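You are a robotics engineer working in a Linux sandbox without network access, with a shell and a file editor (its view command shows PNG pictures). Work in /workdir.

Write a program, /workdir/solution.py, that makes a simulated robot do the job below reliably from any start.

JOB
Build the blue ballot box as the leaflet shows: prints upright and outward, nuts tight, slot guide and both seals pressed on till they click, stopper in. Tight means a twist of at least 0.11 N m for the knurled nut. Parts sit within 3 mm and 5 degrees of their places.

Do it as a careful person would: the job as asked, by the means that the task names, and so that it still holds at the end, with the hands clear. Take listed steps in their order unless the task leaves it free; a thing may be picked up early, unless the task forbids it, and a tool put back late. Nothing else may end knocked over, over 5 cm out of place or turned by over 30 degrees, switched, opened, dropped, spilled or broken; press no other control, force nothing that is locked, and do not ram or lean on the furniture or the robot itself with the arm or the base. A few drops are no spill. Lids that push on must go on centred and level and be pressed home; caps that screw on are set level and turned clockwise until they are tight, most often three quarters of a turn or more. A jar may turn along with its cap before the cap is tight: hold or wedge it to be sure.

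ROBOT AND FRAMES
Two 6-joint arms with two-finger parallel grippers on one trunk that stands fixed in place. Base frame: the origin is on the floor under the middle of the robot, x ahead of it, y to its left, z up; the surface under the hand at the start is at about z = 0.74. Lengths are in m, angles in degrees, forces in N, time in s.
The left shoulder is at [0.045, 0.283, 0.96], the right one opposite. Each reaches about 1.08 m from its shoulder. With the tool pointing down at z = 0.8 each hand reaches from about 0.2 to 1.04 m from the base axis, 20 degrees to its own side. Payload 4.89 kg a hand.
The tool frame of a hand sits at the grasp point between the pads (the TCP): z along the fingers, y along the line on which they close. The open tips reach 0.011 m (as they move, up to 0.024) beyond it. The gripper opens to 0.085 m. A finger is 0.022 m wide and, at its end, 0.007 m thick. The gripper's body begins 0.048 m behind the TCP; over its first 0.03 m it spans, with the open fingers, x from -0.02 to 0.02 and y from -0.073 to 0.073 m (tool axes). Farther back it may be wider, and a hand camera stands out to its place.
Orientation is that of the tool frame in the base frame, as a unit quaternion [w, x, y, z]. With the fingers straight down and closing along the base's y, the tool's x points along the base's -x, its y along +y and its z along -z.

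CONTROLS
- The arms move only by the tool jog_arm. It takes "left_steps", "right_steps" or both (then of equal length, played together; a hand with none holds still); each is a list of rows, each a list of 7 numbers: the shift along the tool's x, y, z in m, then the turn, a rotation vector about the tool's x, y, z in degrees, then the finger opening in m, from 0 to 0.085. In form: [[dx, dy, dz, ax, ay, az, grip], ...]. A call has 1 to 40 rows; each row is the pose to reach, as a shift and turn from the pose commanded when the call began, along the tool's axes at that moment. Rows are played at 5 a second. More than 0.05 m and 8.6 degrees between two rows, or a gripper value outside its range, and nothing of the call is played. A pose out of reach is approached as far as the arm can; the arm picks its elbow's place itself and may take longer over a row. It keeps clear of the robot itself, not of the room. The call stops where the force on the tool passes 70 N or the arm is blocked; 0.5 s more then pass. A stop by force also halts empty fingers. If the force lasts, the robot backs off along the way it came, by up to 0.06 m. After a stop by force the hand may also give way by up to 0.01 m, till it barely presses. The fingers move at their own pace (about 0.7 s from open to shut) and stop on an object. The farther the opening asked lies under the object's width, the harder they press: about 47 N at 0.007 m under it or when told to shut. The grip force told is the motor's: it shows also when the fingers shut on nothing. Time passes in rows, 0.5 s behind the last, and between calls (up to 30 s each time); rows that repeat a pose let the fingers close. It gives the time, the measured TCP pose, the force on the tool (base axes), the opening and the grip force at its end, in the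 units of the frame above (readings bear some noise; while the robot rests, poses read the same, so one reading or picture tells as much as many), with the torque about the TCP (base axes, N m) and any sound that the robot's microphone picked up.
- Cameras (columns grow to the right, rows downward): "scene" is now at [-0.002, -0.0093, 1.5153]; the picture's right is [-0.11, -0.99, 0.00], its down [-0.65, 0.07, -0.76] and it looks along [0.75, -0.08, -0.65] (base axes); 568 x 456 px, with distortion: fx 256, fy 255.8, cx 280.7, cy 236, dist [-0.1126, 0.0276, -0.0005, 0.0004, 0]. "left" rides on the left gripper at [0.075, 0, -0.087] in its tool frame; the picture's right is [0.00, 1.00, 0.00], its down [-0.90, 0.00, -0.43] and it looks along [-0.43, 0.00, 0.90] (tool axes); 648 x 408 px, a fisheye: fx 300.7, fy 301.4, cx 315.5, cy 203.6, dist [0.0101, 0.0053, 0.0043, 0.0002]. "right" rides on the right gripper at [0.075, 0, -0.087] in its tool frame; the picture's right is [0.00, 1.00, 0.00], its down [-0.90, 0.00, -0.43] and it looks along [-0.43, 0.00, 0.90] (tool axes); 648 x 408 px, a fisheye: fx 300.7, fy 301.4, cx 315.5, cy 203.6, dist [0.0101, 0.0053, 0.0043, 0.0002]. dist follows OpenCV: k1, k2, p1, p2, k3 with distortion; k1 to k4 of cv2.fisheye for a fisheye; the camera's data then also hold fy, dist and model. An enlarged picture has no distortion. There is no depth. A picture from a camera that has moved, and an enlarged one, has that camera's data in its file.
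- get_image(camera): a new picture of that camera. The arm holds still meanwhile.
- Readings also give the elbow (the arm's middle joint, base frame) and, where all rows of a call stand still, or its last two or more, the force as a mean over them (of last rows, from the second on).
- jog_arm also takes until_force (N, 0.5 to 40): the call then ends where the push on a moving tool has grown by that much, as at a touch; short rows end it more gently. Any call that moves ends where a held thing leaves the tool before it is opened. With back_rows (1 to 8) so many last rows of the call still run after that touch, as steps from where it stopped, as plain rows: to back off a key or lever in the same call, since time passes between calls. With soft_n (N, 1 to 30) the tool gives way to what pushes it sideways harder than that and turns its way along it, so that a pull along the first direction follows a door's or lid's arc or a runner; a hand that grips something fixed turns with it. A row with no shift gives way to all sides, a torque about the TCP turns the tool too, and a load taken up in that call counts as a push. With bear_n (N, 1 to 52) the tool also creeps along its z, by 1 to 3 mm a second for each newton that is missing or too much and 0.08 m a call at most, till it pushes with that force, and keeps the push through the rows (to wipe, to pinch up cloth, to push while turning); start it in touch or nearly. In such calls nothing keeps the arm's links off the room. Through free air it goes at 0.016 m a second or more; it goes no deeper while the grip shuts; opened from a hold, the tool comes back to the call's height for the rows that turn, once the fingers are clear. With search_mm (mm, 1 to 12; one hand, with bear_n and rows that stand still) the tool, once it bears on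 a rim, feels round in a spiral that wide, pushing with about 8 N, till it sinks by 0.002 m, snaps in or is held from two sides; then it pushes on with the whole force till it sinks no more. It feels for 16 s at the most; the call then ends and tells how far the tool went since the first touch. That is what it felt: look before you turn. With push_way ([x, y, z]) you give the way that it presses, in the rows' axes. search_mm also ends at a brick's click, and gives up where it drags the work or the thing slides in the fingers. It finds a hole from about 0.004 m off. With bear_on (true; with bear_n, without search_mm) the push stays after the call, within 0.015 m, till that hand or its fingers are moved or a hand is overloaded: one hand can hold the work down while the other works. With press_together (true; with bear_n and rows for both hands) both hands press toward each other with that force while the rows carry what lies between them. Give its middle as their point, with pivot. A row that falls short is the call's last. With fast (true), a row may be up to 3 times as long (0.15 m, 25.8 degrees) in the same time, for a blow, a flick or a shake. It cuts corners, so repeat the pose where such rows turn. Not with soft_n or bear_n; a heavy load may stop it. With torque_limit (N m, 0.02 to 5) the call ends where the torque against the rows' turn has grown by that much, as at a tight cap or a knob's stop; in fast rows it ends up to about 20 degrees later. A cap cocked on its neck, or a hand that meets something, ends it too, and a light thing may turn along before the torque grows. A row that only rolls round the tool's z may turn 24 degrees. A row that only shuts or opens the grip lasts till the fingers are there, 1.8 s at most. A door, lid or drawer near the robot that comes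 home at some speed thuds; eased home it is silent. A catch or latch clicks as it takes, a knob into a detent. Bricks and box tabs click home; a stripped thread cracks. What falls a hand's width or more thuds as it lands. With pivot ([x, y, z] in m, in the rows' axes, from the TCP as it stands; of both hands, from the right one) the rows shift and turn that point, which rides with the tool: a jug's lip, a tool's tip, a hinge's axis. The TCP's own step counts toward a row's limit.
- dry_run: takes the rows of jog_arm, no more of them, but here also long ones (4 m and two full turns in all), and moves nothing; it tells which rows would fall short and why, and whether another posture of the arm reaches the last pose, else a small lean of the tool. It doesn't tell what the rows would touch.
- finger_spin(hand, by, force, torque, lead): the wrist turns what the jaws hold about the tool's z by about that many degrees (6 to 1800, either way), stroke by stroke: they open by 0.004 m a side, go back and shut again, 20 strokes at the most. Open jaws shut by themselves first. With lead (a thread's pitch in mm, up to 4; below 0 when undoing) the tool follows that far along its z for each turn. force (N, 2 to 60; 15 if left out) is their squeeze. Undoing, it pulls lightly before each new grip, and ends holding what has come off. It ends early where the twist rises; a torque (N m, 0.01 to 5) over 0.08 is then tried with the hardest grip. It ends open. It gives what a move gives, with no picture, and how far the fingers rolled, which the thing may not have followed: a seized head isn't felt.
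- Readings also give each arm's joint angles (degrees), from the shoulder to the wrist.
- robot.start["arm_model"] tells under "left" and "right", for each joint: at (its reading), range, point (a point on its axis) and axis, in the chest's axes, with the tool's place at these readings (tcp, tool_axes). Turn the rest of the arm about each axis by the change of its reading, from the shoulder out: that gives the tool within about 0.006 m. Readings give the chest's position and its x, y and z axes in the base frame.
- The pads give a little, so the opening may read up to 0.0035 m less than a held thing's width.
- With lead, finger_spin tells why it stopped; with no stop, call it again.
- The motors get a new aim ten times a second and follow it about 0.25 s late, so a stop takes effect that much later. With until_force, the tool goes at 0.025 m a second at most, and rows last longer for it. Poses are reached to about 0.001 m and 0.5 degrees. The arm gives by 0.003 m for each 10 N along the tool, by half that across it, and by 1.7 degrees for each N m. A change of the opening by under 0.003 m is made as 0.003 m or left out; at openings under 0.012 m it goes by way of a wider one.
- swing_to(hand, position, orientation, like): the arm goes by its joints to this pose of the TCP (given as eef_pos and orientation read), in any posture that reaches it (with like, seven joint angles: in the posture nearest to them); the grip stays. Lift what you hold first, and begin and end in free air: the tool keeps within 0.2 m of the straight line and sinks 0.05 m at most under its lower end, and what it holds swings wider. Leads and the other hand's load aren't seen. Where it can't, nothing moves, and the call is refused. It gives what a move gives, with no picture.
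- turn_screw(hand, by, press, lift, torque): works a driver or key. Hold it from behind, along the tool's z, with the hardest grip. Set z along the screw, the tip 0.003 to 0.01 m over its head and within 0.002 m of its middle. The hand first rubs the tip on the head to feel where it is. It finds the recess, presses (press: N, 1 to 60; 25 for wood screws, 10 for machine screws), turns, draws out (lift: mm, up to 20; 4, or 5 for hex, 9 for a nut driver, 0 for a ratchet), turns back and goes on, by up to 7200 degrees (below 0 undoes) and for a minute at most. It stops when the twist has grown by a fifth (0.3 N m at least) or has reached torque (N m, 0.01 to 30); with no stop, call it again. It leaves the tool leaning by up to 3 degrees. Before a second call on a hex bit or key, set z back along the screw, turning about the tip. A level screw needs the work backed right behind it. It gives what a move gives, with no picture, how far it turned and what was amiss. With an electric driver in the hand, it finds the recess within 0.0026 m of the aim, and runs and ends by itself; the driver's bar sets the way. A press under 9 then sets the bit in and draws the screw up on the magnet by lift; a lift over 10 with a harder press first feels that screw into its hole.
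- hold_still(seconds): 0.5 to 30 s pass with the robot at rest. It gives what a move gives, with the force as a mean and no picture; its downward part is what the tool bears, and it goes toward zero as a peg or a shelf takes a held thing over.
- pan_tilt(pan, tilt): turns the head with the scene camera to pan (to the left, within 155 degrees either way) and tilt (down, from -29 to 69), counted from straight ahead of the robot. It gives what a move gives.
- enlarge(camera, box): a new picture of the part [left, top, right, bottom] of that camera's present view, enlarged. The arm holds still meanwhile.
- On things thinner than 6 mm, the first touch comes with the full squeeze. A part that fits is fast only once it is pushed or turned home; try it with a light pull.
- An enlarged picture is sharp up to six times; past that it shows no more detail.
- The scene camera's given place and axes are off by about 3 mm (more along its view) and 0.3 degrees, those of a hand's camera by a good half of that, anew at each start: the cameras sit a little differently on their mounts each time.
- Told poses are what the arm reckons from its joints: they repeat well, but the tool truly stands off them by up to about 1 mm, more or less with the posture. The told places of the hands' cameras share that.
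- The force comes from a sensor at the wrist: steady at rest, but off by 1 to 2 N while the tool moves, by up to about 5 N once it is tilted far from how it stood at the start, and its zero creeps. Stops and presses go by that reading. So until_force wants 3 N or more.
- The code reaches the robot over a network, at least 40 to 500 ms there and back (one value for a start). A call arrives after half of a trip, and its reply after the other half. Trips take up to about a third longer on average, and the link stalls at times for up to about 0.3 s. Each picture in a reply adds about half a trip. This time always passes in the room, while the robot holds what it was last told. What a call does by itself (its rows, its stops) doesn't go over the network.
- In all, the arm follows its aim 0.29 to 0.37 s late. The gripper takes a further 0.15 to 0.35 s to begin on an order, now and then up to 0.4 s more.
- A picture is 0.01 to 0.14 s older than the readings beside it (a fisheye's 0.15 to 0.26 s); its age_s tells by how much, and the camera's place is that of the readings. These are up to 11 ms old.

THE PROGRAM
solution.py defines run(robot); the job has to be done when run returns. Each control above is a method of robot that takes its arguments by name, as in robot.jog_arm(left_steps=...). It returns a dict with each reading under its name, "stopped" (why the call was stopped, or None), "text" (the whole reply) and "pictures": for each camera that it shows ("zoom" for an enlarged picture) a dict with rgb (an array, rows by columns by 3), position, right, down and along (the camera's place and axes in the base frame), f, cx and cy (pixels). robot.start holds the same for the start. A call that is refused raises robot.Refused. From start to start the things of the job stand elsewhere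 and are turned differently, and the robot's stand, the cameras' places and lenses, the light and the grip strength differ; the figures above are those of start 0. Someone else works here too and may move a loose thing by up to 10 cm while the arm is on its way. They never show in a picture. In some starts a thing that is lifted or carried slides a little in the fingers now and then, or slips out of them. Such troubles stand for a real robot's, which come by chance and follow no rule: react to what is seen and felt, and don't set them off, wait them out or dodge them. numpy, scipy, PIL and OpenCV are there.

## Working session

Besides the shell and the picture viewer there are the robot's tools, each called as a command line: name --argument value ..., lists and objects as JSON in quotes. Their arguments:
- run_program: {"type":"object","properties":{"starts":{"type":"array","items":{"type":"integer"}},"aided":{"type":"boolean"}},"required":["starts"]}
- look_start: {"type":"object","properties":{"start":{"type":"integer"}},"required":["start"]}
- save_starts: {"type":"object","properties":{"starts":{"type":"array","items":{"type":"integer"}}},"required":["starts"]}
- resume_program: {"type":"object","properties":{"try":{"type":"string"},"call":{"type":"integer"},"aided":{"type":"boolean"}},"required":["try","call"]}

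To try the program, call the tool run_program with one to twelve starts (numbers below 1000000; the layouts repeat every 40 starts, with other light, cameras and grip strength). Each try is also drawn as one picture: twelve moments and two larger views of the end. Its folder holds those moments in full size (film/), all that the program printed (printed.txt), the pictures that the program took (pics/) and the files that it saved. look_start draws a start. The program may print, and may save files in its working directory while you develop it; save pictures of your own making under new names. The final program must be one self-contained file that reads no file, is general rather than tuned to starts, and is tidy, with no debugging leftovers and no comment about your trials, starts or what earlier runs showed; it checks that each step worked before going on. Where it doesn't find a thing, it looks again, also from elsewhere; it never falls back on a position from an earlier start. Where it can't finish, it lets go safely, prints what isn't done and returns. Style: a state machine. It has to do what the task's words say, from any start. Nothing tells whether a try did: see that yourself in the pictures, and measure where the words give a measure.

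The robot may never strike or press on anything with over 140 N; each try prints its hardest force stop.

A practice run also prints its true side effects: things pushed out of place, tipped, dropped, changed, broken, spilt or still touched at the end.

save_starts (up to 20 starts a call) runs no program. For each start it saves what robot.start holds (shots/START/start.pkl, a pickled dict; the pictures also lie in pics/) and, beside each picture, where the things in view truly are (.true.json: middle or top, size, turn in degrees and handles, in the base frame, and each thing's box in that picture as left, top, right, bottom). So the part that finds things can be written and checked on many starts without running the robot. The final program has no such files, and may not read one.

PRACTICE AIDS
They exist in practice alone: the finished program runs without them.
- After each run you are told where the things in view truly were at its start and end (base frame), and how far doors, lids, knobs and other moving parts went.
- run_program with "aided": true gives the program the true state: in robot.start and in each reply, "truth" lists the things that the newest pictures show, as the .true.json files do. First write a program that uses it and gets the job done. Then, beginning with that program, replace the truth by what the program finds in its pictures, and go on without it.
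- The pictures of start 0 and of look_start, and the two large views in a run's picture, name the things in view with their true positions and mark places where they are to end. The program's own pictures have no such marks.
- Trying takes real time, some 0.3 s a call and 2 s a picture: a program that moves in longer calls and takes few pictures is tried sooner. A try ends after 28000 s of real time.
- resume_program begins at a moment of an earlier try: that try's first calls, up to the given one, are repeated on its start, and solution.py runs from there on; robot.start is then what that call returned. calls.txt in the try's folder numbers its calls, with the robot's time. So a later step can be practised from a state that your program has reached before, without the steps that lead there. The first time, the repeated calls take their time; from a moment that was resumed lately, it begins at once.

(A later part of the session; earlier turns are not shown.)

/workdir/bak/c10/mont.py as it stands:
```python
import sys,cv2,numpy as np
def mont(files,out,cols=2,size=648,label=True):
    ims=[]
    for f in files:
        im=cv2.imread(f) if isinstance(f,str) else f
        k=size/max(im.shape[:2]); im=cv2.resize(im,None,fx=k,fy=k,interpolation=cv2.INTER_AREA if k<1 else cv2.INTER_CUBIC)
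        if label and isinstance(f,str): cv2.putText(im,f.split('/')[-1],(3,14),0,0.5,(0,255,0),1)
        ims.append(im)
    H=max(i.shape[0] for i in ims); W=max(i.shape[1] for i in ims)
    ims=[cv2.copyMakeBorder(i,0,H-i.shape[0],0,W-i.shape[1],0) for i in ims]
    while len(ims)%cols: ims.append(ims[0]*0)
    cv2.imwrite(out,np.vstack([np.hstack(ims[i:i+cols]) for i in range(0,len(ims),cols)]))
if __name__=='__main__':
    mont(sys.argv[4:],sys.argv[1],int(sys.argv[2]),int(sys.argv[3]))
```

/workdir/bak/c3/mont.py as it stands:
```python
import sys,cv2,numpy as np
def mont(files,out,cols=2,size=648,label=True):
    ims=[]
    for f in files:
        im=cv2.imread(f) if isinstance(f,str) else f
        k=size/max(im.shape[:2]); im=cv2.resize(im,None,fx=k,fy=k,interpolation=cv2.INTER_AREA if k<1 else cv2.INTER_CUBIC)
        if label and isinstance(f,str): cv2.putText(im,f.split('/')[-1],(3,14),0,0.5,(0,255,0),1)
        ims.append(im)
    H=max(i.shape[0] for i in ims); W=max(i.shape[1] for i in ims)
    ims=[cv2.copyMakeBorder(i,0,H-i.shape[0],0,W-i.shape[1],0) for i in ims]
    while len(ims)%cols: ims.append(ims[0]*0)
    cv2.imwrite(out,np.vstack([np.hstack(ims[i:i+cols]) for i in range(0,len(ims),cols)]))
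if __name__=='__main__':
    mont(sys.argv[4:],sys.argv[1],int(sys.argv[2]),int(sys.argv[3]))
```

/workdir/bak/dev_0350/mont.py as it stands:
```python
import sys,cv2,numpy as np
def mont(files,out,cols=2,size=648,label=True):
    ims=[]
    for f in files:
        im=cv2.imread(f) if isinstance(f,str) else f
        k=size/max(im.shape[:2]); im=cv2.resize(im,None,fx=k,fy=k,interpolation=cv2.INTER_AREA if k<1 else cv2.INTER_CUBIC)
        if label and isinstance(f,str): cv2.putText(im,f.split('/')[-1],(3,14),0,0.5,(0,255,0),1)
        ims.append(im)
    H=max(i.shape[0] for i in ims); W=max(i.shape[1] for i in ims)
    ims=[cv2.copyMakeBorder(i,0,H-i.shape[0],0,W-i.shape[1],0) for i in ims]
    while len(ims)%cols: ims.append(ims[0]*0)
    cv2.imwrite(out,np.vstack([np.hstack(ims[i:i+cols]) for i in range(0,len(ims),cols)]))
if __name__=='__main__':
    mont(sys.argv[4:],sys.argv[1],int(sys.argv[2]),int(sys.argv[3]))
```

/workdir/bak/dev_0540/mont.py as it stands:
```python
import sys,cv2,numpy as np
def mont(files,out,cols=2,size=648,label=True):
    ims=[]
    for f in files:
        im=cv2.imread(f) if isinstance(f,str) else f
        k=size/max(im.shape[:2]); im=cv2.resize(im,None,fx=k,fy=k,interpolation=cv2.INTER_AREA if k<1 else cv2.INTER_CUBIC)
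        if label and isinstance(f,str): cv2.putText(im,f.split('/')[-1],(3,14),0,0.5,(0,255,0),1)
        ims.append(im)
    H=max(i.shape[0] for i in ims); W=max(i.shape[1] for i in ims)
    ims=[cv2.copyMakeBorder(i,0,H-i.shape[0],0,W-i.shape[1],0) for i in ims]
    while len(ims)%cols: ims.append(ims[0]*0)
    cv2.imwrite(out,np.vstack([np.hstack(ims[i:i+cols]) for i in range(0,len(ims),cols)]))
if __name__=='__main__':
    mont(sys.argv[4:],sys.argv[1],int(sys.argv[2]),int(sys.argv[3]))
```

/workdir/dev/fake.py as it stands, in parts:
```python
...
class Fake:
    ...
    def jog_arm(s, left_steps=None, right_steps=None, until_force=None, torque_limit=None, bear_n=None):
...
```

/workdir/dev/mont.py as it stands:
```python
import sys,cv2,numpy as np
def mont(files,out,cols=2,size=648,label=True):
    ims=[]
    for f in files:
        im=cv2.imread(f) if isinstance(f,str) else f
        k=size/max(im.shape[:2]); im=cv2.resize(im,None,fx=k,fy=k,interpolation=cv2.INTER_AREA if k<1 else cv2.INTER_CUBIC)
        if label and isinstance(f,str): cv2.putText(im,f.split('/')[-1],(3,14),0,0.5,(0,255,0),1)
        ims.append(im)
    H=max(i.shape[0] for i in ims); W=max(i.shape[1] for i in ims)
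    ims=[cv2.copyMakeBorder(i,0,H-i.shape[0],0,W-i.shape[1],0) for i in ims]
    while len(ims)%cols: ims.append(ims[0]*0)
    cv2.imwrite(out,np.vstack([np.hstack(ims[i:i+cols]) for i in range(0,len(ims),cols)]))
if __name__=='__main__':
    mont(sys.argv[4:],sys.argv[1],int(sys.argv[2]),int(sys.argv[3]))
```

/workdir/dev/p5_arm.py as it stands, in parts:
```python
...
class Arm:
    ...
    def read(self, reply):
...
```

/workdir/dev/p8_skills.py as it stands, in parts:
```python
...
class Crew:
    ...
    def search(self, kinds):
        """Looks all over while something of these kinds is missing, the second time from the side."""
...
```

```bash
cd /workdir && sed -n '/^class Seat/,$p' dev/p6_bench.py; grep -n "def taking_over" -A8 dev/p*.py; sed -n '/^class Arm/,$p' dev/p5_arm.py
```

```text
class Seat:
    """Where a part belongs on its host, and how far above that it enters and first comes to rest (mm)."""

    def __init__(self, kind, host, pose, symmetry, entry, rest=0.0, corner=None):
        self.kind, self.host, self.pose, self.symmetry, self.corner = kind, host, pose, symmetry, corner
        self.entry, self.rest = entry * MM, rest * MM
        self.hover = self.entry + (12 if corner is None else 22) * MM
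        self.push = {"post": 8, "nut": 10, "seal": 12, "stopper": 16}.get(kind, 4)
        self.part = None
        self.done = False

    def poses(self, bench):
        return all_round(self.symmetry, bench.one(self.host).pose @ self.pose)

    def way(self, pose):
        """The part's poses from over the seat down into it."""
        return [at(z=self.hover) @ pose, at(z=self.rest) @ pose]

    def holds(self, bench, thing):
        """Whether the thing is taken to rest in this seat."""
        return any(norm((thing.pose - T)[:2, 3]) < 3 * MM and -1.5 * MM < (thing.pose - T)[2, 3] < self.rest + 1.8 * MM
                   and (lean_of(thing.pose) if self.kind in ROUND else angle_between(thing.pose, T)) < ASKEW
                   for T in self.poses(bench))


def box_seats():
    deck = FLOOR + POST_HIGH
    over = deck + PLATE
    rods = [(k, *CORNERS[k], ROD_TIPS[k]) for k in (0, 2, 1, 3)]
    seats = [Seat("post", "base", site(x, y, FLOOR), 90, tip - FLOOR) for k, x, y, tip in rods]
    seats += [Seat("window", "base", rz(turn) @ site(0, -90, FLOOR), 180, POST_HIGH) for turn in (90, 270)]
    seats += [Seat("printed", "base", rz(turn) @ site(0, -65, FLOOR), 360, POST_HIGH) for turn in (0, 180)]
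    seats += [Seat("top", "base", site(z=deck), 180, max(ROD_TIPS) - deck)]
    seats += [Seat("nut", "base", site(x, y, over), 45, tip - over, 5, k) for k, x, y, tip in rods]
    seats += [Seat("seal", "base", site(x, y, tip - 9.2), 45, 9.2, 1.1, k) for k, x, y, tip in rods[:2]]
    seats += [Seat("guide", "top", site(0, SLOT_Y, PLATE - 7), 180, 7, 1.2)]
    return seats + [Seat("stopper", "guide", site(z=9), 180, 10, 2)]
dev/p6_bench.py:308:def taking_over(kind):
dev/p6_bench.py-309-    """The right hand's grip on a panel, near enough to one end for its camera to see that edge."""
dev/p6_bench.py-310-    return pinches(3, 88, 109, [site(SHAPES[kind].high[0] / MM - HANDOVER_INSET, turn=180)], (0,))[0]
dev/p6_bench.py-311-
dev/p6_bench.py-312-
dev/p6_bench.py-313-def approach(T):
dev/p6_bench.py-314-    """The poses that a hand passes when it comes to T along its fingers."""
dev/p6_bench.py-315-    return [T @ at(z=-d) for d in (0, 0.02, 0.045, STAND_OFF)]
dev/p6_bench.py-316-
class Arm:
    """One arm with its gripper and camera; barred lists the poses that it has failed to reach."""

    def __init__(self, robot, name):
        self.robot, self.name = robot, name
        start = robot.start
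        self.side = 1 if name == "left" else -1
        self.shoulder = np.add(start["chest position"], start["arm_model"][name]["point"][0])
        self.lens = start["pictures"][name]
        self.load, self.hold, self.barred = None, None, []
        self.heard, self.table = [], TABLE_TOP.boxes(at(MAP_CORNER[0], 0, TABLE))
        self.read(start)
        self.aim = self.pose
        self.mount = inv(self.pose) @ camera_of(self.lens)
        self.mount_error, self.trust = np.eye(4), 0.0
        self.grip = WIDE

    def read(self, reply):
        w, x, y, z = reply[self.name + "_orientation"]
        self.pose = at(*reply[self.name + "_eef_pos"])
        self.pose[:3, :3] = Rotation.from_quat([x, y, z, w]).as_matrix()
        self.gap = reply[self.name + "_finger_gap"]
        self.heard += [line for line in reply.get("text", "").splitlines() if line.startswith("heard")]
        if self.load:
            self.load.pose = self.pose @ self.hold
        return reply

    def wrist(self, position, z):
        """The wrist's centre, the way of the link that leads to it, and the arm plane's normal."""
        centre = position - HAND_LONG * z
        x, y = (centre - self.shoulder)[:2]
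        heading = np.arctan2(y, x) + self.side * np.arcsin(min(1.0, WRIST_SIDE / np.hypot(x, y)))
        normal = np.array([-np.sin(heading), np.cos(heading), 0.0])
        return centre, unit(np.cross(z, normal)), normal

    def twist(self, T):
        """The angle of the last joint at that pose."""
        link = self.wrist(T[:3, 3], T[:3, 2])[1]
        return np.degrees(np.arctan2(-link @ T[:3, 1], -link @ T[:3, 0]))

    def tool(self, position, z, twist):
        link = self.wrist(position, z)[1]
        T = at(*position)
        T[:3, :3] = np.stack([-link, np.cross(link, z), z], 1)
        return T @ rz(-twist)

    def slack(self, T):
        """How much farther the arm could stretch at that pose."""
        centre, link, normal = self.wrist(T[:3, 3], T[:3, 2])
        return UPPER_ARM + FOREARM - norm(np.cross(centre - WRIST_LINK * link - self.shoulder, normal))

    def links(self, T):
        """Boxes round the upper arm, the forearm and the wrist at that pose."""
        centre, link, normal = self.wrist(T[:3, 3], T[:3, 2])
        knee = centre - WRIST_LINK * link
        inward = -self.side * WRIST_SIDE * normal
        end = knee - inward
        span = min(norm(end - self.shoulder), UPPER_ARM + FOREARM)
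        way = unit(end - self.shoulder)
        along = (UPPER_ARM ** 2 - FOREARM ** 2 + span ** 2) / (2 * span)
        elbow = self.shoulder + along * way + np.sqrt(max(0.0, UPPER_ARM ** 2 - along ** 2)) * np.cross(way, normal)
        return np.array([rod_box(self.shoulder + inward, elbow + inward, 0.055), rod_box(elbow, end, 0.045),
                         rod_box(end, knee, 0.05), rod_box(knee, centre, 0.05)])

    def body(self, T, gap):
        """Boxes round the arm's end, the hand and what it holds at that pose."""
        load = [self.load.shape.boxes(T @ self.hold)] if self.load else []
        return np.vstack([self.links(T), hand_shape(gap).boxes(T)] + load)

    def strain(self, poses, gap, obstacles):
        """How awkward these poses are for the hand; infinite where it can't take them."""
        slacks = [self.slack(T) for T in poses]
        twist = max(abs(self.twist(T)) for T in poses) if min(slacks) > 4 * MM and max(slacks) < FOLDED else np.inf
        if twist > 172 or any(apart(T, bar) < 0.03 and angle_between(T, bar) < 12 for bar in self.barred for T in poses):
            return np.inf
        hand = [hand_shape(gap).boxes(T) for T in poses]
        fingers = np.vstack([boxes[:4] for boxes in hand])
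        rest = np.vstack([boxes[4:] for boxes in hand] + [self.links(T) for T in poses])
        cost = twist / 400 + max(0, 1 - min(slacks) / 0.025)
        for boxes, least, ample in ((fingers, MM, 8 * MM), (rest, 5 * MM, 14 * MM)):
            room = clearance(boxes, obstacles)
            if room < least or clearance(boxes, self.table) < least:
                return np.inf
            cost += 2 * max(0, 1 - room / ample)
        return cost

    def space(self, T, berth=BERTH):
        """Boxes that the other arm has to keep out of while this one is at that pose."""
        return np.vstack([grown(self.links(T), berth), grown(WRIST.boxes(T), berth), self.body(T, self.gap)])

    def within_reach(self, T):
        """The pose, drawn toward the shoulder as far as the reach asks."""
        while self.slack(T) < 3 * MM:
            T = at(*unit((self.shoulder - T[:3, 3]) * [1, 1, 0]) * 4 * MM) @ T
        return T

    def line(self, a, b, step=0.04):
        """Poses from a to b along a straight line, with the last joint turning within its range."""
        ta, tb = self.twist(a), self.twist(b)
        for count in itertools.count(int(max(apart(a, b) / step, angle_between(a, b) / 8)) + 1):
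            poses = [self.tool(a[:3, 3] + s * (b - a)[:3, 3], unit(a[:3, 2] + s * (b - a)[:3, 2]), ta + s * (tb - ta))
                     for s in np.arange(1, count + 1) / count]
            if count > 80 or max(map(angle_between, [a] + poses, poses)) < 8:
                return poses

    def play(self, poses, **options):
        """Moves through these poses; gives the last reply."""
        for first in range(0, len(poses), 20):
            batch = poses[first:first + 20]
            steps = [inv(self.aim) @ T for T in batch]
            rows = [[*map(float, T[:3, 3]), *map(float, rotvec_of(T)), float(self.grip)] for T in steps]
            reply = self.read(self.robot.jog_arm(**{self.name + "_steps": rows}, **options))
            short = apart(self.pose, batch[-1]) > 2 * MM or angle_between(self.pose, batch[-1]) > 1
            if short and "hand out of reach" in reply["text"]:
                self.aim, self.barred = self.pose, self.barred + poses[-1:]
                raise Trouble(f"the {self.name} hand can't get there")
            self.aim = self.pose if reply["stopped"] else batch[-1]
            if reply["stopped"]:
                break
        return reply

    def route(self, goal, obstacles):
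        """The stops of a free way to the goal, or None: straight, or up, over and down, backing out of tight places."""
        gap, obstacles = self.gap if self.load else max(self.gap, self.grip), np.vstack([obstacles, self.table])

        def room(T):
            return clearance(self.body(T, gap), obstacles)

        def free(a, b, margin):
            return all(room(self.within_reach(T)) > margin for T in self.line(a, b, 0.025))

        def way_up(T, height, margin):
            for out in (T, self.within_reach(T @ at(z=-0.06))):
                up, least = self.within_reach(at(z=max(0.0, height - out[2, 3])) @ out), min(room(T), 8 * MM) - 4 * MM
                if room(up) > margin and free(T, out, least) and free(out, up, least):
                    yield out, up

        if room(goal) < -2 * MM:
            return None
        if free(self.aim, goal, 12 * MM):
            return [goal]
        levels = [(height, 20 * MM) for height in np.arange(min(self.aim[2, 3], goal[2, 3]), 1.2, 0.02)]
        for height, margin in levels + [(1.05, 3 * MM), (0.9, 3 * MM)]:
            for (out, a), (into, b) in itertools.product(way_up(self.aim, height, margin), way_up(goal, height, margin)):
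                if free(a, b, margin):
                    return [out, a, b, into, goal]
        return None

    def travel(self, stops):
        path, last = [], self.aim
        for stop in stops:
            if apart(last, stop) > MM or angle_between(last, stop) > 0.5:
                path += [self.within_reach(T) for T in self.line(last, stop)] + [stop]
            last = stop
        self.arrive(path + [last])

    def shift(self, goal, step=0.02):
        """A short straight move in free air."""
        self.arrive(self.line(self.aim, goal, step) + [goal] * 2)

    def arrive(self, path):
        stopped = self.play(path)["stopped"]
        if not stopped and apart(self.pose, self.aim) > 2.5 * MM:
            self.aim = self.pose
            stopped = self.play(self.line(self.aim, path[-1]) + path[-1:])["stopped"]
        self.check_load()
        if stopped or apart(self.pose, path[-1]) > 6 * MM:
            raise Trouble(f"the {self.name} hand was held up on its way")

    def fingers(self, grip):
        self.grip = grip
        self.play([self.aim] * 2)

    def open_up(self):
        """Has the fingers open wide during the next move, unless they hold something."""
        self.grip = self.grip if self.load else WIDE

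    def grips(self, width):
        """Whether the fingers have stopped on something of about that width."""
        return max(0.5 * width, width - 4 * MM) < self.gap < width + 3 * MM

    def clicked(self):
        """Whether a catch was heard to take, and not to let go since."""
        sounds = [word for line in self.heard for word in line.replace(",", " ").split() if word in ("snap", "click", "pop")]
        return bool(sounds) and sounds[-1] != "pop"

    def check_load(self):
        if self.load and not self.grips(self.load.width):
            lost, self.load = self.load, None
            lost.haunts = [haunt for haunt in lost.haunts if norm((haunt[0] - lost.pose)[:2, 3]) < 0.1]
            raise Trouble(f"the {lost.kind} has left the fingers", lost)

    def sink(self, depths, force):
        """Goes straight down by these depths till it meets that force; tells if it did."""
        met = self.play([at(z=-depth) @ self.aim for depth in depths], until_force=force)["stopped"]
        self.check_load()
        return bool(met)

    def drag(self, poses, force):
        """Moves through the places of these poses while the fingertips press down with that force."""
        for first in range(1, len(poses), 6):
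            stops = [self.aim] + [at(z=(self.aim - T)[2, 3]) @ T for T in poses[first:first + 6]]
            path = [self.aim] * 3 + [T for a, b in zip(stops, stops[1:]) for T in self.line(a, b, 0.007)]
            stopped, self.aim = self.play(path, bear_n=force)["stopped"], self.pose
            if stopped:
                break

    def roll(self, angle, sinking=0.0, **options):
        """Turns the hand about its own axis; tells if it was stopped."""
        steps = np.linspace(0, 1, int(abs(angle) / 23) + 2)
        return bool(self.play([self.aim @ at(z=sinking * s) @ rz(angle * s) for s in steps], **options)["stopped"])

    def view(self, points, margin=12):
        """An enlarged picture of the region where these points lie."""
        local = apply(inv(self.pose @ self.mount), points)
        angle = np.arctan2(norm(local[:, :2]), local[:, 2])
        uv = unit(local[:, :2]) * angle[:, None] * self.lens["f"] + [self.lens["cx"], self.lens["cy"]]
        size = np.array(self.lens["rgb"].shape[1::-1])
        low, high = np.clip(uv.min(0) - margin, 0, size), np.clip(uv.max(0) + margin, 0, size)
        half = np.clip((high - low).max() / 2, 54, size.min() / 2)
        middle = np.clip((low + high) / 2, half, size - half)
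        box = [int(v) for v in (*(middle - half), *(middle + half))]
        picture = self.robot.enlarge(camera=self.name, box=box)["pictures"]["zoom"]
        view = View(picture, self.pose @ self.mount_error @ inv(self.pose) @ camera_of(picture))
        view.screens = [(hand_shape(self.gap), self.pose)]
        return view

    def sighting(self, point, distance, yaw, tilt):
        """The pose from which the camera has that point just above its fingers."""
        T = pointing(yaw, tilt)
        return at(*(point - apply(T @ self.mount @ rx(9), [0, 0, distance]))) @ T

    def calibrate(self):
        """Finds how the camera truly sits from where the open fingers show."""
        pads = Shape([], [apply(inv(self.mount), line) for line in pad_outlines(self.gap)])
        camera = self.pose @ self.mount
        view = self.view(apply(camera, pads.points))
        view.screens = []
        seen, share = locate([view], pads, camera, [2 * MM, 2 * MM, 3.5 * MM, 0.15, 0.15, 0.15], tries=8)
        if share > self.trust:
            self.mount_error, self.trust = self.mount @ inv(seen) @ self.pose @ self.mount_error, share
```

```bash
cd /workdir && for d in runs/0[2-5]*; do if [ -f $d/printed.txt ]; then grep -hE "^[A-Z_]+: " $d/printed.txt | sed "s#^#$(basename $d) #"; fi; done > /tmp/alltroubles.txt; cut -d' ' -f2- /tmp/alltroubles.txt | cut -c1-70 | sort | uniq -c | sort -rn | head -60; grep -E "(window|printed) (sticks|doesn't find|can't be made out)" /tmp/alltroubles.txt
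```

```text
     45 POSTS: the post has left the fingers
     28 POSTS: no hand can get at the post
     26 PANELS: the window has left the fingers
     26 NUTS: the right hand can't get at the nut
     24 NUTS: the nut has left the fingers
     23 PANELS: no hand can get at the printed panel
     20 PANELS: the printed has left the fingers
     16 SEALS: the seal has left the fingers
     15 SEALS: the right hand has no free way
     15 PANELS: the left hand can't get at the window panel
     14 PANELS: the window panel is hemmed in
     13 PANELS: the printed panel is hemmed in
     12 POSTS: no post is to be seen
     11 TOP: the fingers missed the top
     11 STOPPER: the stopper has left the fingers
     11 NUTS: the fingers missed the nut
     11 MAKE_ROOM: the base has been moved
     10 TOP: the top has left the fingers
     10 SEALS: no hand can get at the seal
     10 NUTS: no hand can get at the nut
      9 POSTS: the right hand was held up on its way
      8 STOPPER: no hand can get at the stopper
      8 PANELS: the window isn't where it was
      8 PANELS: the right hand has no free way
      8 PANELS: the left hand can't get there
      7 POSTS: the post sticks on its way down
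      7 PANELS: the window has been moved
      6 SURVEY: no rack is to be seen
      6 STOPPER: the stopper doesn't find its opening
      6 STOPPER: no stopper is to be seen
      6 MAKE_ROOM: the seal can't be made out in the fingers
      6 MAKE_ROOM: the base didn't slide all the way
      5 TOP: the top has been moved
      5 STOPPER: the stopper has been moved
      5 RECOVER: the right hand can't get there
      5 RECOVER: no seal is to be seen
      5 RECOVER: no nut is to be seen
      5 PANELS: the window sticks on its way down
      5 PANELS: the printed can't be made out in the fingers
      5 PANELS: the fingers missed the window
      4 STOPPER: the fingers missed the stopper
      4 SEALS: the seal isn't where it was
      4 RECOVER: the left hand can't get there
      4 RECOVER: no post is to be seen
      4 PANELS: the printed has been moved
      4 NUTS: list index out of range
      3 TOP: the base has been moved
      3 RECOVER: no printed is to be seen
      3 POSTS: the post doesn't find its opening
      3 PANELS: the fingers missed the printed
      3 PANELS: the fingers met something on the way to the window
      2 TOP: the top doesn't find its opening
      2 SEALS: the seal doesn't find its opening
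      2 SEALS: the fingers missed the seal
      2 SEALS: no seal is to be seen
      2 RECOVER: the right hand was held up on its way
      2 RECOVER: the nut has left the fingers
      2 RECOVER: no window is to be seen
      2 PANELS: the window can't be made out in the fingers
      2 PANELS: the printed sticks on its way down
023_start69 PANELS: the window sticks on its way down
024_start93 PANELS: the window sticks on its way down
035_start3010 PANELS: the window sticks on its way down
042_start4024 PANELS: the window sticks on its way down
042_start4024 PANELS: the window sticks on its way down
042_start4028 PANELS: the printed doesn't find its opening
043_start4027 PANELS: the window can't be made out in the fingers
043_start4027 PANELS: the window can't be made out in the fingers
058_start6055 PANELS: the printed sticks on its way down
058_start6055 PANELS: the printed sticks on its way down
058_start6055 PANELS: the printed can't be made out in the fingers
058_start6055 PANELS: the printed can't be made out in the fingers
058_start6055 PANELS: the printed can't be made out in the fingers
058_start6055 PANELS: the printed can't be made out in the fingers
058_start6055 PANELS: the printed can't be made out in the fingers
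```

```bash
cd /workdir && cat > solution.py <<'E'
import numpy as np, cv2
from scipy.spatial.transform import Rotation
def run(robot):
    s = robot.start
    def rd(r, tag): print(tag, r['right_eef_pos'], r['right_orientation'], r['right_contact_force'], r['right_wrist_torque'], r['right_finger_gap'], r['right_grasp_force'], r['stopped'])
    rd(s, 'start')
    cams = {}
    for c in ('left', 'right'):
        r = robot.get_image(camera=c); cams[c] = r['pictures'][c]
        if c == 'left': truth = r.get('truth')
    print(truth)
    def zoom(c, p, name, half=30):
        k = cams[c]; d = np.array(p) - k['position']; l = np.array([d @ k['right'], d @ k['down'], d @ k['along']])
        a = np.arctan2(np.hypot(*l[:2]), l[2]); uv = l[:2] / np.hypot(*l[:2]) * a * k['f'] + [k['cx'], k['cy']]
        uv = np.clip(uv, half, np.array([648, 408]) - half)
        im = robot.enlarge(camera=c, box=[int(v) for v in (*(uv - half), *(uv + half))])['pictures']['zoom']['rgb']
        cv2.imwrite(name + '.png', np.uint8(im)[..., ::-1])
    A, B = [0.782, -0.241, 0.860], [0.718, -0.073, 0.860]
    def shots(tag):
        zoom('left', A, 'z_%s_lA' % tag); zoom('left', B, 'z_%s_lB' % tag); zoom('right', A, 'z_%s_rA' % tag)
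    shots('0')
    for k in range(1, 11):
        r = robot.jog_arm(right_steps=[[0, 0, 0.0008, 0, 0, 0, 0.0]] * 4); rd(r, 'step %d' % k)
        if k in (4, 10):
            cams['right'] = robot.get_image(camera='right')['pictures']['right']; shots(str(k))
E
```

```text
(no output)
```

resume_program --try "058_start6055" --call 222 --aided true

```text
start 6055: the program ran to its end; ended at 495 s after 23 calls; force stops 0; side effects: bu panel3 is still touched; picture: runs/060_start6055/film.png
truly, at the start (base frame, m): ballot box base middle [0.834, -0.135, 0.816], turned 110.0 degrees; corner post middle [0.653, 0.208, 0.805], turned -84.0 degrees; corner post middle [0.658, 0.152, 0.805], turned -84.0 degrees; corner post middle [0.664, 0.097, 0.805], turned -84.0 degrees; corner post middle [0.669, 0.041, 0.805], turned -84.0 degrees; window panel middle [0.829, 0.127, 0.803], turned -87.0 degrees; window panel middle [0.865, 0.129, 0.803], turned -87.0 degrees; printed panel middle [0.901, 0.131, 0.803], turned -87.0 degrees; printed panel middle [0.937, 0.133, 0.803], turned -87.0 degrees; ballot box top plate middle [0.88, -0.386, 0.76], turned -92.0 degrees; slot stopper middle [0.788, -0.526, 0.757], turned -174.0 degrees; slot guide middle [0.691, -0.363, 0.749], turned 20.0 degrees; knurled nut middle [0.666, -0.168, 0.747], turned -60.0 degrees; red seal middle [0.703, -0.569, 0.748], turned -164.0 degrees; knurled nut middle [0.652, -0.108, 0.747], turned 127.0 degrees; red seal middle [0.671, -0.298, 0.748], turned 11.0 degrees
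truly, at the end (base frame, m): ballot box base middle [0.81, -0.146, 0.816], turned 111.0 degrees; corner post middle [0.839, -0.039, 0.805], turned -70.0 degrees; corner post middle [0.782, -0.253, 0.805], turned -68.0 degrees; corner post middle [0.903, -0.207, 0.805], turned -69.0 degrees; corner post middle [0.718, -0.084, 0.805], turned -70.0 degrees; window panel middle [0.779, -0.061, 0.805], turned -159.0 degrees; window panel middle [0.843, -0.23, 0.805], turned -160.0 degrees; printed panel middle [0.87, -0.122, 0.805], turned 111.0 degrees; printed panel middle [0.749, -0.168, 0.911], turned -69.0 degrees; ballot box top plate middle [0.88, -0.386, 0.76], turned -92.0 degrees; slot stopper middle [0.788, -0.526, 0.757], turned -174.0 degrees; slot guide middle [0.691, -0.363, 0.749], turned 20.0 degrees; knurled nut middle [0.666, -0.168, 0.747], turned -60.0 degrees; red seal middle [0.703, -0.569, 0.748], turned -164.0 degrees; knurled nut middle [0.652, -0.108, 0.747], turned 127.0 degrees; red seal middle [0.671, -0.298, 0.748], turned 11.0 degrees
name': 'printed panel', 'centre': [0.87, -0.122, 0.805], 'size': [0.166, 0.003, 0.109], 'yaw': 111.0, 'tilt': 0, 'foot_top_z': [0.75, 0.859]}, {'name': 'printed panel', 'centre': [0.748, -0.168, 0.918], 'size': [0.166, 0.003, 0.109], 'yaw': -69.0, 'tilt': 0, 'foot_top_z': [0.863, 0.973]}, {'name': 'ballot box top plate', 'centre': [0.88, -0.386, 0.76], 'size': [0.211, 0.161, 0.041], 'yaw': -92.0, 'tilt': 0, 'foot_top_z': [0.74, 0.781], 'handles': [[0.894, -0.386, 0.774]]}, {'name': 'slot stopper', 'centre': [0.788, -0.526, 0.757], 'size': [0.1, 0.018, 0.028], 'yaw': -174.0, 'tilt': 5, 'foot_top_z': [0.739, 0.775]}, {'name': 'slot guide', 'centre': [0.691, -0.363, 0.749], 'size': [0.11, 0.028, 0.019], 'yaw':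 20.0, 'tilt': 0, 'foot_top_z': [0.74, 0.759]}, {'name': 'knurled nut', 'centre': [0.666, -0.168, 0.747], 'size': [0.02, 0.02, 0.014], 'yaw': -60.0, 'tilt': 0, 'foot_top_z': [0.74, 0.754]}, {'name': 'red seal', 'centre': [0.703, -0.569, 0.748], 'size': [0.016, 0.016, 0.017], 'yaw': -164.0, 'tilt': 0, 'foot_top_z': [0.74, 0.757]}, {'name': 'knurled nut', 'centre': [0.652, -0.108, 0.747], 'size': [0.02, 0.02, 0.014], 'yaw': 127.0, 'tilt': 0, 'foot_top_z': [0.74, 0.754]}, {'name': 'red seal', 'centre': [0.671, -0.298, 0.748], 'size': [0.016, 0.016, 0.017], 'yaw': 11.0, 'tilt': 0, 'foot_top_z': [0.74, 0.757]}]
step 1 [0.7585, -0.1944, 0.9758] [0.0, 0.824, -0.567, -0.003] [0.0, -0.6, 0.1] [0.06, 0.02, 0.01] 0.0027 33.0 None
step 2 [0.7585, -0.1944, 0.9759] [0.0, 0.824, -0.567, -0.003] [-0.3, -0.5, 0.4] [0.04, -0.02, 0.01] 0.0027 33.1 None
step 3 [0.7589, -0.1946, 0.9747] [0.0, 0.824, -0.567, -0.003] [-0.3, -0.5, 0.4] [0.03, -0.02, 0.01] 0.0027 32.9 None
step 4 [0.7587, -0.1947, 0.9733] [0.0, 0.824, -0.567, -0.003] [-0.4, -0.2, 0.2] [-0.01, -0.03, 0.02] 0.0027 32.9 None
step 5 [0.7587, -0.1947, 0.9733] [0.0, 0.824, -0.567, -0.003] [-0.4, -0.1, 0.6] [-0.01, -0.03, 0.02] 0.0027 33.2 None
step 6 [0.7588, -0.1946, 0.9723] [0.0, 0.824, -0.567, -0.003] [-0.4, -0.2, 0.5] [0.01, -0.04, 0.02] 0.0027 33.4 None
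step 7 [0.7587, -0.1947, 0.971] [0.0, 0.824, -0.567, -0.003] [-0.5, 0.3, 0.7] [-0.06, -0.08, 0.01] 0.0027 32.8 None
step 8 [0.7587, -0.1947, 0.971] [0.0, 0.824, -0.567, -0.003] [-0.6, 0.0, 0.5] [-0.03, -0.09, 0.01] 0.0027 32.9 None
step 9 [0.759, -0.1948, 0.9703] [0.0, 0.824, -0.567, -0.003] [0.0, -0.7, 1.3] [0.04, -0.05, -0.01] 0.0027 33.1 None
step 10 [0.7591, -0.195, 0.9699] [-0.001, 0.824, -0.567, -0.005] [0.3, -1.4, 3.1] [0.11, -0.03, -0.02] 0.0027 32.6 None
```

```bash
cd /workdir && cp bak/clean_c16.py solution.py; cd runs/060_start6055 && head -c 1800 printed.txt; echo; python3 /workdir/dev/mont.py /tmp/m.png 3 480 z_0_lA.png z_0_lB.png z_0_rA.png z_4_lA.png z_4_lB.png z_4_rA.png z_10_lA.png z_10_lB.png z_10_rA.png
```

```text
start [0.7586, -0.1945, 0.9768] [0.0, 0.824, -0.567, -0.003] [-0.3, -0.4, 0.0] [0.03, -0.02, 0.0] 0.0027 32.9 None
[{'name': 'ballot box base', 'centre': [0.81, -0.146, 0.816], 'size': [0.211, 0.161, 0.152], 'yaw': 111.0, 'tilt': 0, 'foot_top_z': [0.74, 0.892]}, {'name': 'corner post', 'centre': [0.839, -0.039, 0.805], 'size': [0.022, 0.022, 0.11], 'yaw': -70.0, 'tilt': 0, 'foot_top_z': [0.75, 0.86]}, {'name': 'corner post', 'centre': [0.782, -0.253, 0.805], 'size': [0.022, 0.022, 0.11], 'yaw': -68.0, 'tilt': 0, 'foot_top_z': [0.75, 0.86]}, {'name': 'corner post', 'centre': [0.903, -0.207, 0.805], 'size': [0.022, 0.022, 0.11], 'yaw': -69.0, 'tilt': 0, 'foot_top_z': [0.75, 0.86]}, {'name': 'corner post', 'centre': [0.718, -0.084, 0.805], 'size': [0.022, 0.022, 0.11], 'yaw': -70.0, 'tilt': 0, 'foot_top_z': [0.75, 0.86]}, {'name': 'window panel', 'centre': [0.779, -0.061, 0.805], 'size': [0.116, 0.003, 0.109], 'yaw': -159.0, 'tilt': 0, 'foot_top_z': [0.75, 0.859]}, {'name': 'window panel', 'centre': [0.843, -0.23, 0.805], 'size': [0.116, 0.003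, 0.109], 'yaw': -160.0, 'tilt': 0, 'foot_top_z': [0.75, 0.859]}, {'name': 'printed panel', 'centre': [0.87, -0.122, 0.805], 'size': [0.166, 0.003, 0.109], 'yaw': 111.0, 'tilt': 0, 'foot_top_z': [0.75, 0.859]}, {'name': 'printed panel', 'centre': [0.748, -0.168, 0.918], 'size': [0.166, 0.003, 0.109], 'yaw': -69.0, 'tilt': 0, 'foot_top_z': [0.863, 0.973]}, {'name': 'ballot box top plate', 'centre': [0.88, -0.386, 0.76], 'size': [0.211, 0.161, 0.041], 'yaw': -92.0, 'tilt': 0, 'foot_top_z': [0.74, 0.781], 'handles': [[0.894, -0.386, 0.774]]}, {'name': 'slot stopper', 'centre': [0.788, -0.526, 0.757], 'size': [0.1, 0.018, 0.028], 'yaw': -174.0, 'tilt': 5, 'foot_top_z': [0.739, 0.775]}, {'name': 'slot guide', 'centre': [0.691, -0.363, 0.74
```

View /tmp/m.png

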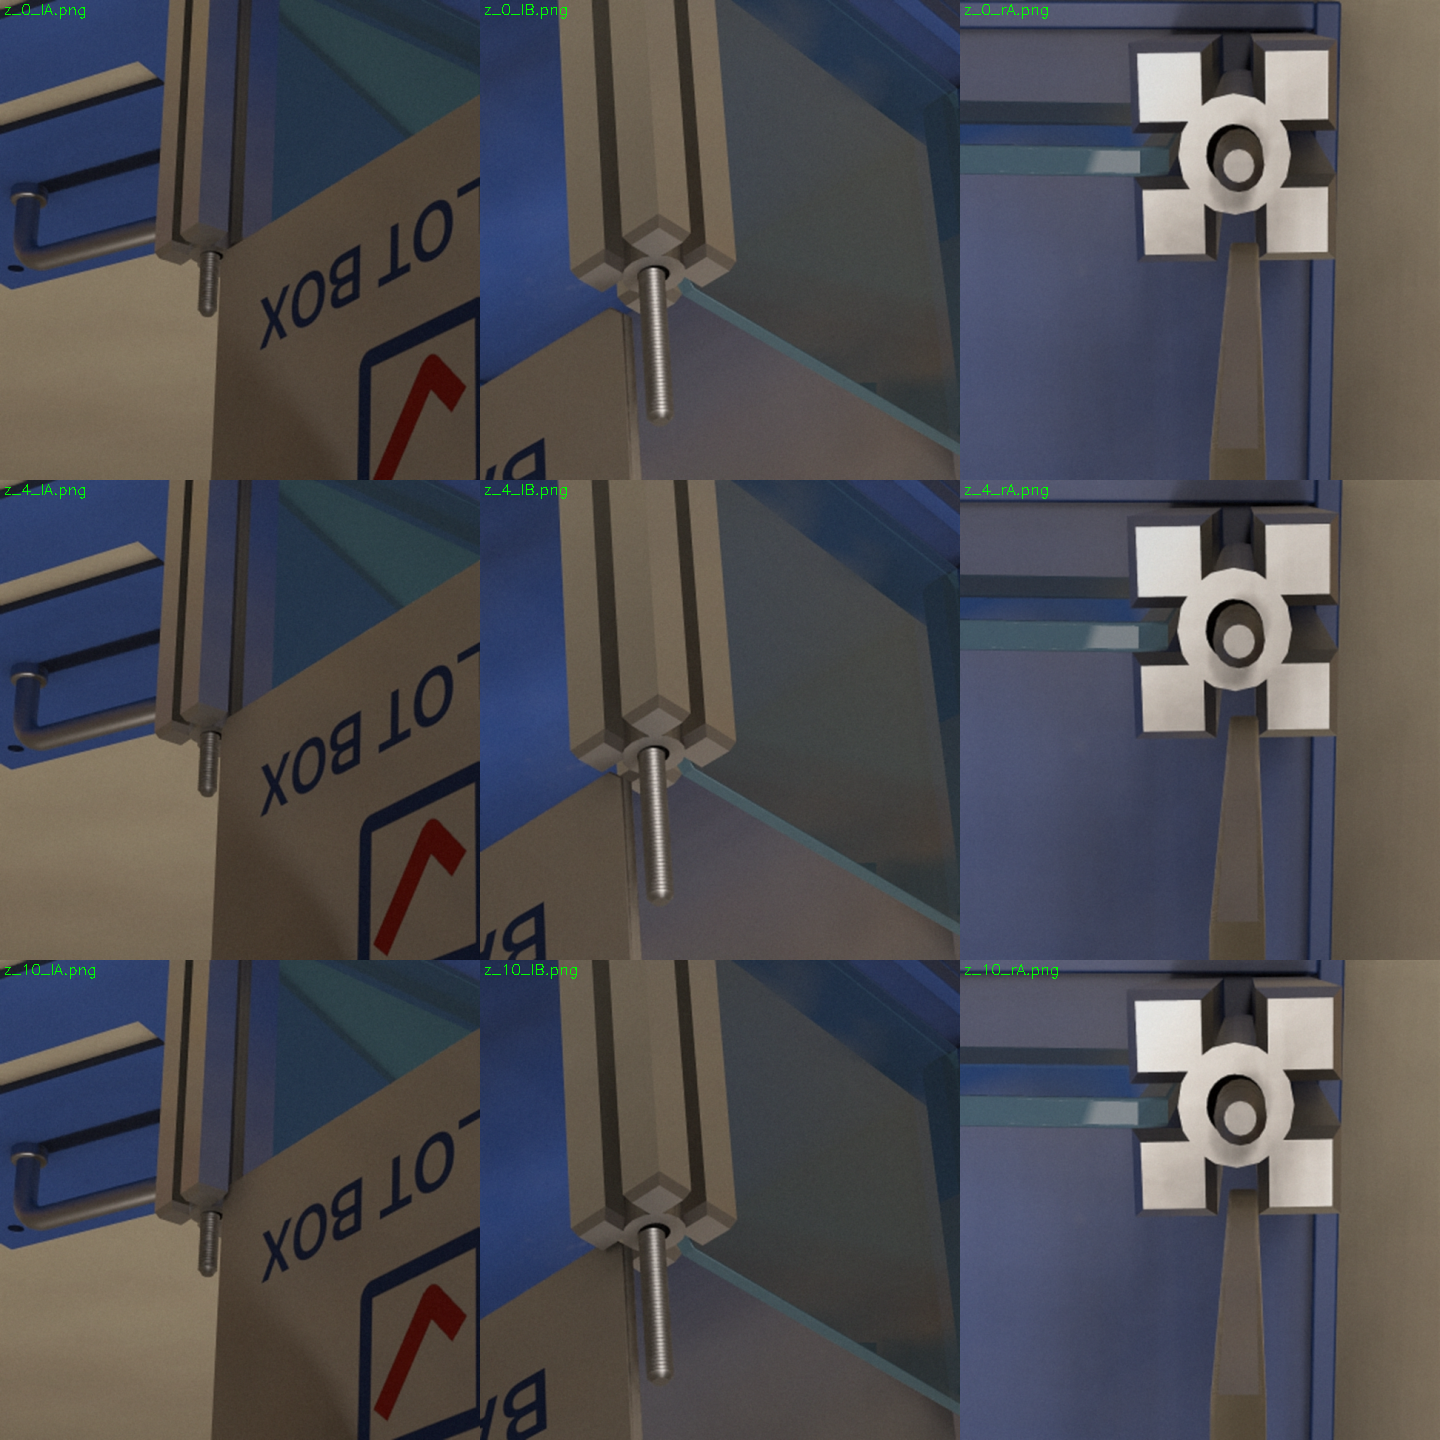

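```bash
cd /workdir && cat > /tmp/ins.py <<'E'
import glob,re
n=0
for f in sorted(glob.glob('runs/0[2-5]*/trace.txt')):
    L=open(f).read().splitlines(); st=None; cur=None
    for l in L:
        if '== ' in l: st=l.split('== ')[1].split()[0]
        if st!='PANELS': cur=None; continue
        if 'settle ->' in l and cur is None: cur=[]
        if cur is not None:
            cur.append(l)
            if 'insert ->' in l or 'TROUBLE' in l:
                n+=1
                hi=[c for c in cur if 'touch' in c and float(re.search(r' z (\S+)',c).group(1))>0.875]
                if hi:
                    print(f.split('/')[1], 'OK' if 'insert' in l else 'BAD', ' | '.join(('S' if 'settle' in c else re.sub(r'.*touch (\[.*\]) z (\S+).*',r'\2\1',c).replace('  ',' ')) for c in cur[:-1] if 'settle' in c or c in hi)[:330])
                cur=None
print(n)
E
python3 /tmp/ins.py
```

```text
023_start57 OK S | 0.9731[0. 2.5 0.8] | S | 0.9729[0.5 3.2 0.5] | S | 0.9714[-0.1 0.  0. ] | S | 0.9702[0.1 0.8 0.5] | S | 0.9724[-0.3 0.3 0.8] | S | 0.9704[-0.3 0.9 0.2] | S
032_start1019 OK S | 0.9730[-0.5 0.5 0.6] | S | 0.9727[-1.1 0.5 0.6] | S | 0.9737[-0.4 0.4 0.8] | S
034_start2029 OK S | 0.9709[-0.2 -0.3 -0.6]
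034_start2030 OK S | 0.9732[ 0.1 -0.2 0. ] | S | 0.9734[-0.6 -0.4 1.1] | S | 0.9718[-0.2 -0.2 0.6] | S | 0.9731[-0.2 -0.3 0.6] | S | 0.9734[-0.2 -0.2 0.4] | S | 0.9735[-0.5 0.  0.6] | S
035_start3006 OK S | 0.9731[-0.4 0.3 -0.2] | S
036_start3020 OK S | 0.9735[ 0. -0.1 1. ] | S | 0.9742[0.3 0.6 1. ] | S | 0.9733[0.1 0.8 0.9] | S
042_start4028 OK S | 0.9737[0.6 0. 0.4] | S | 0.9738[ 0.9 -0.3 0.9] | S | 0.9739[ 0.9 -0.2 0.6] | S | 0.9732[0.2 0.2 0.6] | S | 0.9737[1.3 0.7 0.3] | S | 0.9732[ 0.1 -0.4 1.5] | S | 0.9736[ 0.8 -0.2 0.6] | S | 0.9734[ 0.5 -0.1 0.7] | S
042_start4033 OK S | 0.9715[0.1 0.3 0.1] | S
044_start5015 OK S | 0.9733[0.4 0.1 0.6] | S
446
```

```bash
cd /workdir/runs/058_start6053 && cat printed.txt; ls pics | grep png | tr '\n' ' '; ls film; grep -n "" calls.txt | sed -n 95,135p | cut -d: -f2 | tr '\n' ';'; grep -n "def handover_pose" -A22 /workdir/dev/p7_plan.py
```

```text
PANELS: the window has left the fingers
RECOVER: no window is to be seen
Not done: 2 x window, 2 x printed, 1 x top, 4 x nut, 2 x seal, 1 x guide, 1 x stopper
000_left.png 000_right.png 000_scene.png 003_zoom.png 004_zoom.png 007_zoom.png 009_zoom.png 011_zoom.png 015_zoom.png 016_zoom.png 019_zoom.png 021_zoom.png 023_zoom.png 026_zoom.png 028_zoom.png 032_zoom.png 040_zoom.png 044_zoom.png 051_zoom.png 052_zoom.png 065_zoom.png 068_zoom.png 075_zoom.png 076_zoom.png 086_zoom.png 090_zoom.png 096_zoom.png 097_zoom.png 106_zoom.png 109_zoom.png 115_zoom.png 116_zoom.png 126_zoom.png 129_zoom.png 143_zoom.png 147_zoom.png 149_zoom.png 153_zoom.png 156_zoom.png 158_zoom.png 161_zoom.png 163_zoom.png 166_zoom.png 169_zoom.png 173_zoom.png 177_zoom.png 179_zoom.png 182_zoom.png 184_zoom.png 187_zoom.png 190_zoom.png 193_zoom.png 195_zoom.png 199_zoom.png 202_zoom.png 206_zoom.png 208_zoom.png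 211_zoom.png 213_zoom.png 215_zoom.png 00_0s.png
01_26s.png
02_76s.png
03_103s.png
04_139s.png
05_176s.png
06_210s.png
07_264s.png
08_351s.png
09_464s.png
10_553s.png
11_671s.png
95 222.5 s jog_arm;96 223.6 s jog_arm;97 226.8 s jog_arm;98 231.6 s jog_arm;99 234.3 s jog_arm;100 236.1 s jog_arm;101 238.1 s jog_arm;102 238.2 s enlarge;103 241.7 s jog_arm;104 245.9 s jog_arm;105 246.0 s enlarge;106 250.2 s jog_arm;107 251.8 s jog_arm;108 253.8 s jog_arm;109 258.6 s jog_arm;110 260.8 s jog_arm;111 262.4 s jog_arm;112 264.3 s jog_arm;113 268.5 s jog_arm;114 274.2 s jog_arm;115 275.4 s jog_arm;116 277.4 s jog_arm;117 277.5 s enlarge;118 282.4 s jog_arm;119 283.6 s jog_arm;120 283.7 s enlarge;121 286.5 s jog_arm;122 286.7 s enlarge;123 301.2 s jog_arm;124 305.1 s jog_arm;125 305.3 s enlarge;126 319.9 s jog_arm;127 320.1 s enlarge;128 335.6 s jog_arm;129 335.8 s enlarge;130 351.4 s jog_arm;131 351.5 s enlarge;132 364.9 s jog_arm;133 365.1 s enlarge;134 380.2 s jog_arm;135 380.3 s enlarge;274:def handover_pose(left, right, edge, obstacles):
275-    """Where the left hand holds out its panel, slanted and turned as little as the two hands allow."""
276-    middle, grip = at(*left.load.shape.middle), taking_over(left.load.kind)
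277-
278-    def cost(pose):
279-        giving, taking = pose @ inv(left.hold), pose @ grip.pose
280-        steepness = max(0, lean_of(giving @ DOWN) - 55) / 10 + lean_of(pose) / 30 + abs(wrap(yaw_of(pose) + 90)) / 40
281-        return (steepness + left.strain([giving], left.gap, obstacles)
282-                + right.strain(approach(taking)[:3], 0.02, np.vstack([obstacles, hand_shape(left.gap).boxes(giving)])) / 4)
283-
284-    return min((at(edge + 0.12, 0.05, 0.92) @ middle @ rz(turn - 90) @ ry(slant) @ inv(middle)
285-                for turn in (0, -20, 20) for slant in range(0, 71, 10)), key=cost)
```

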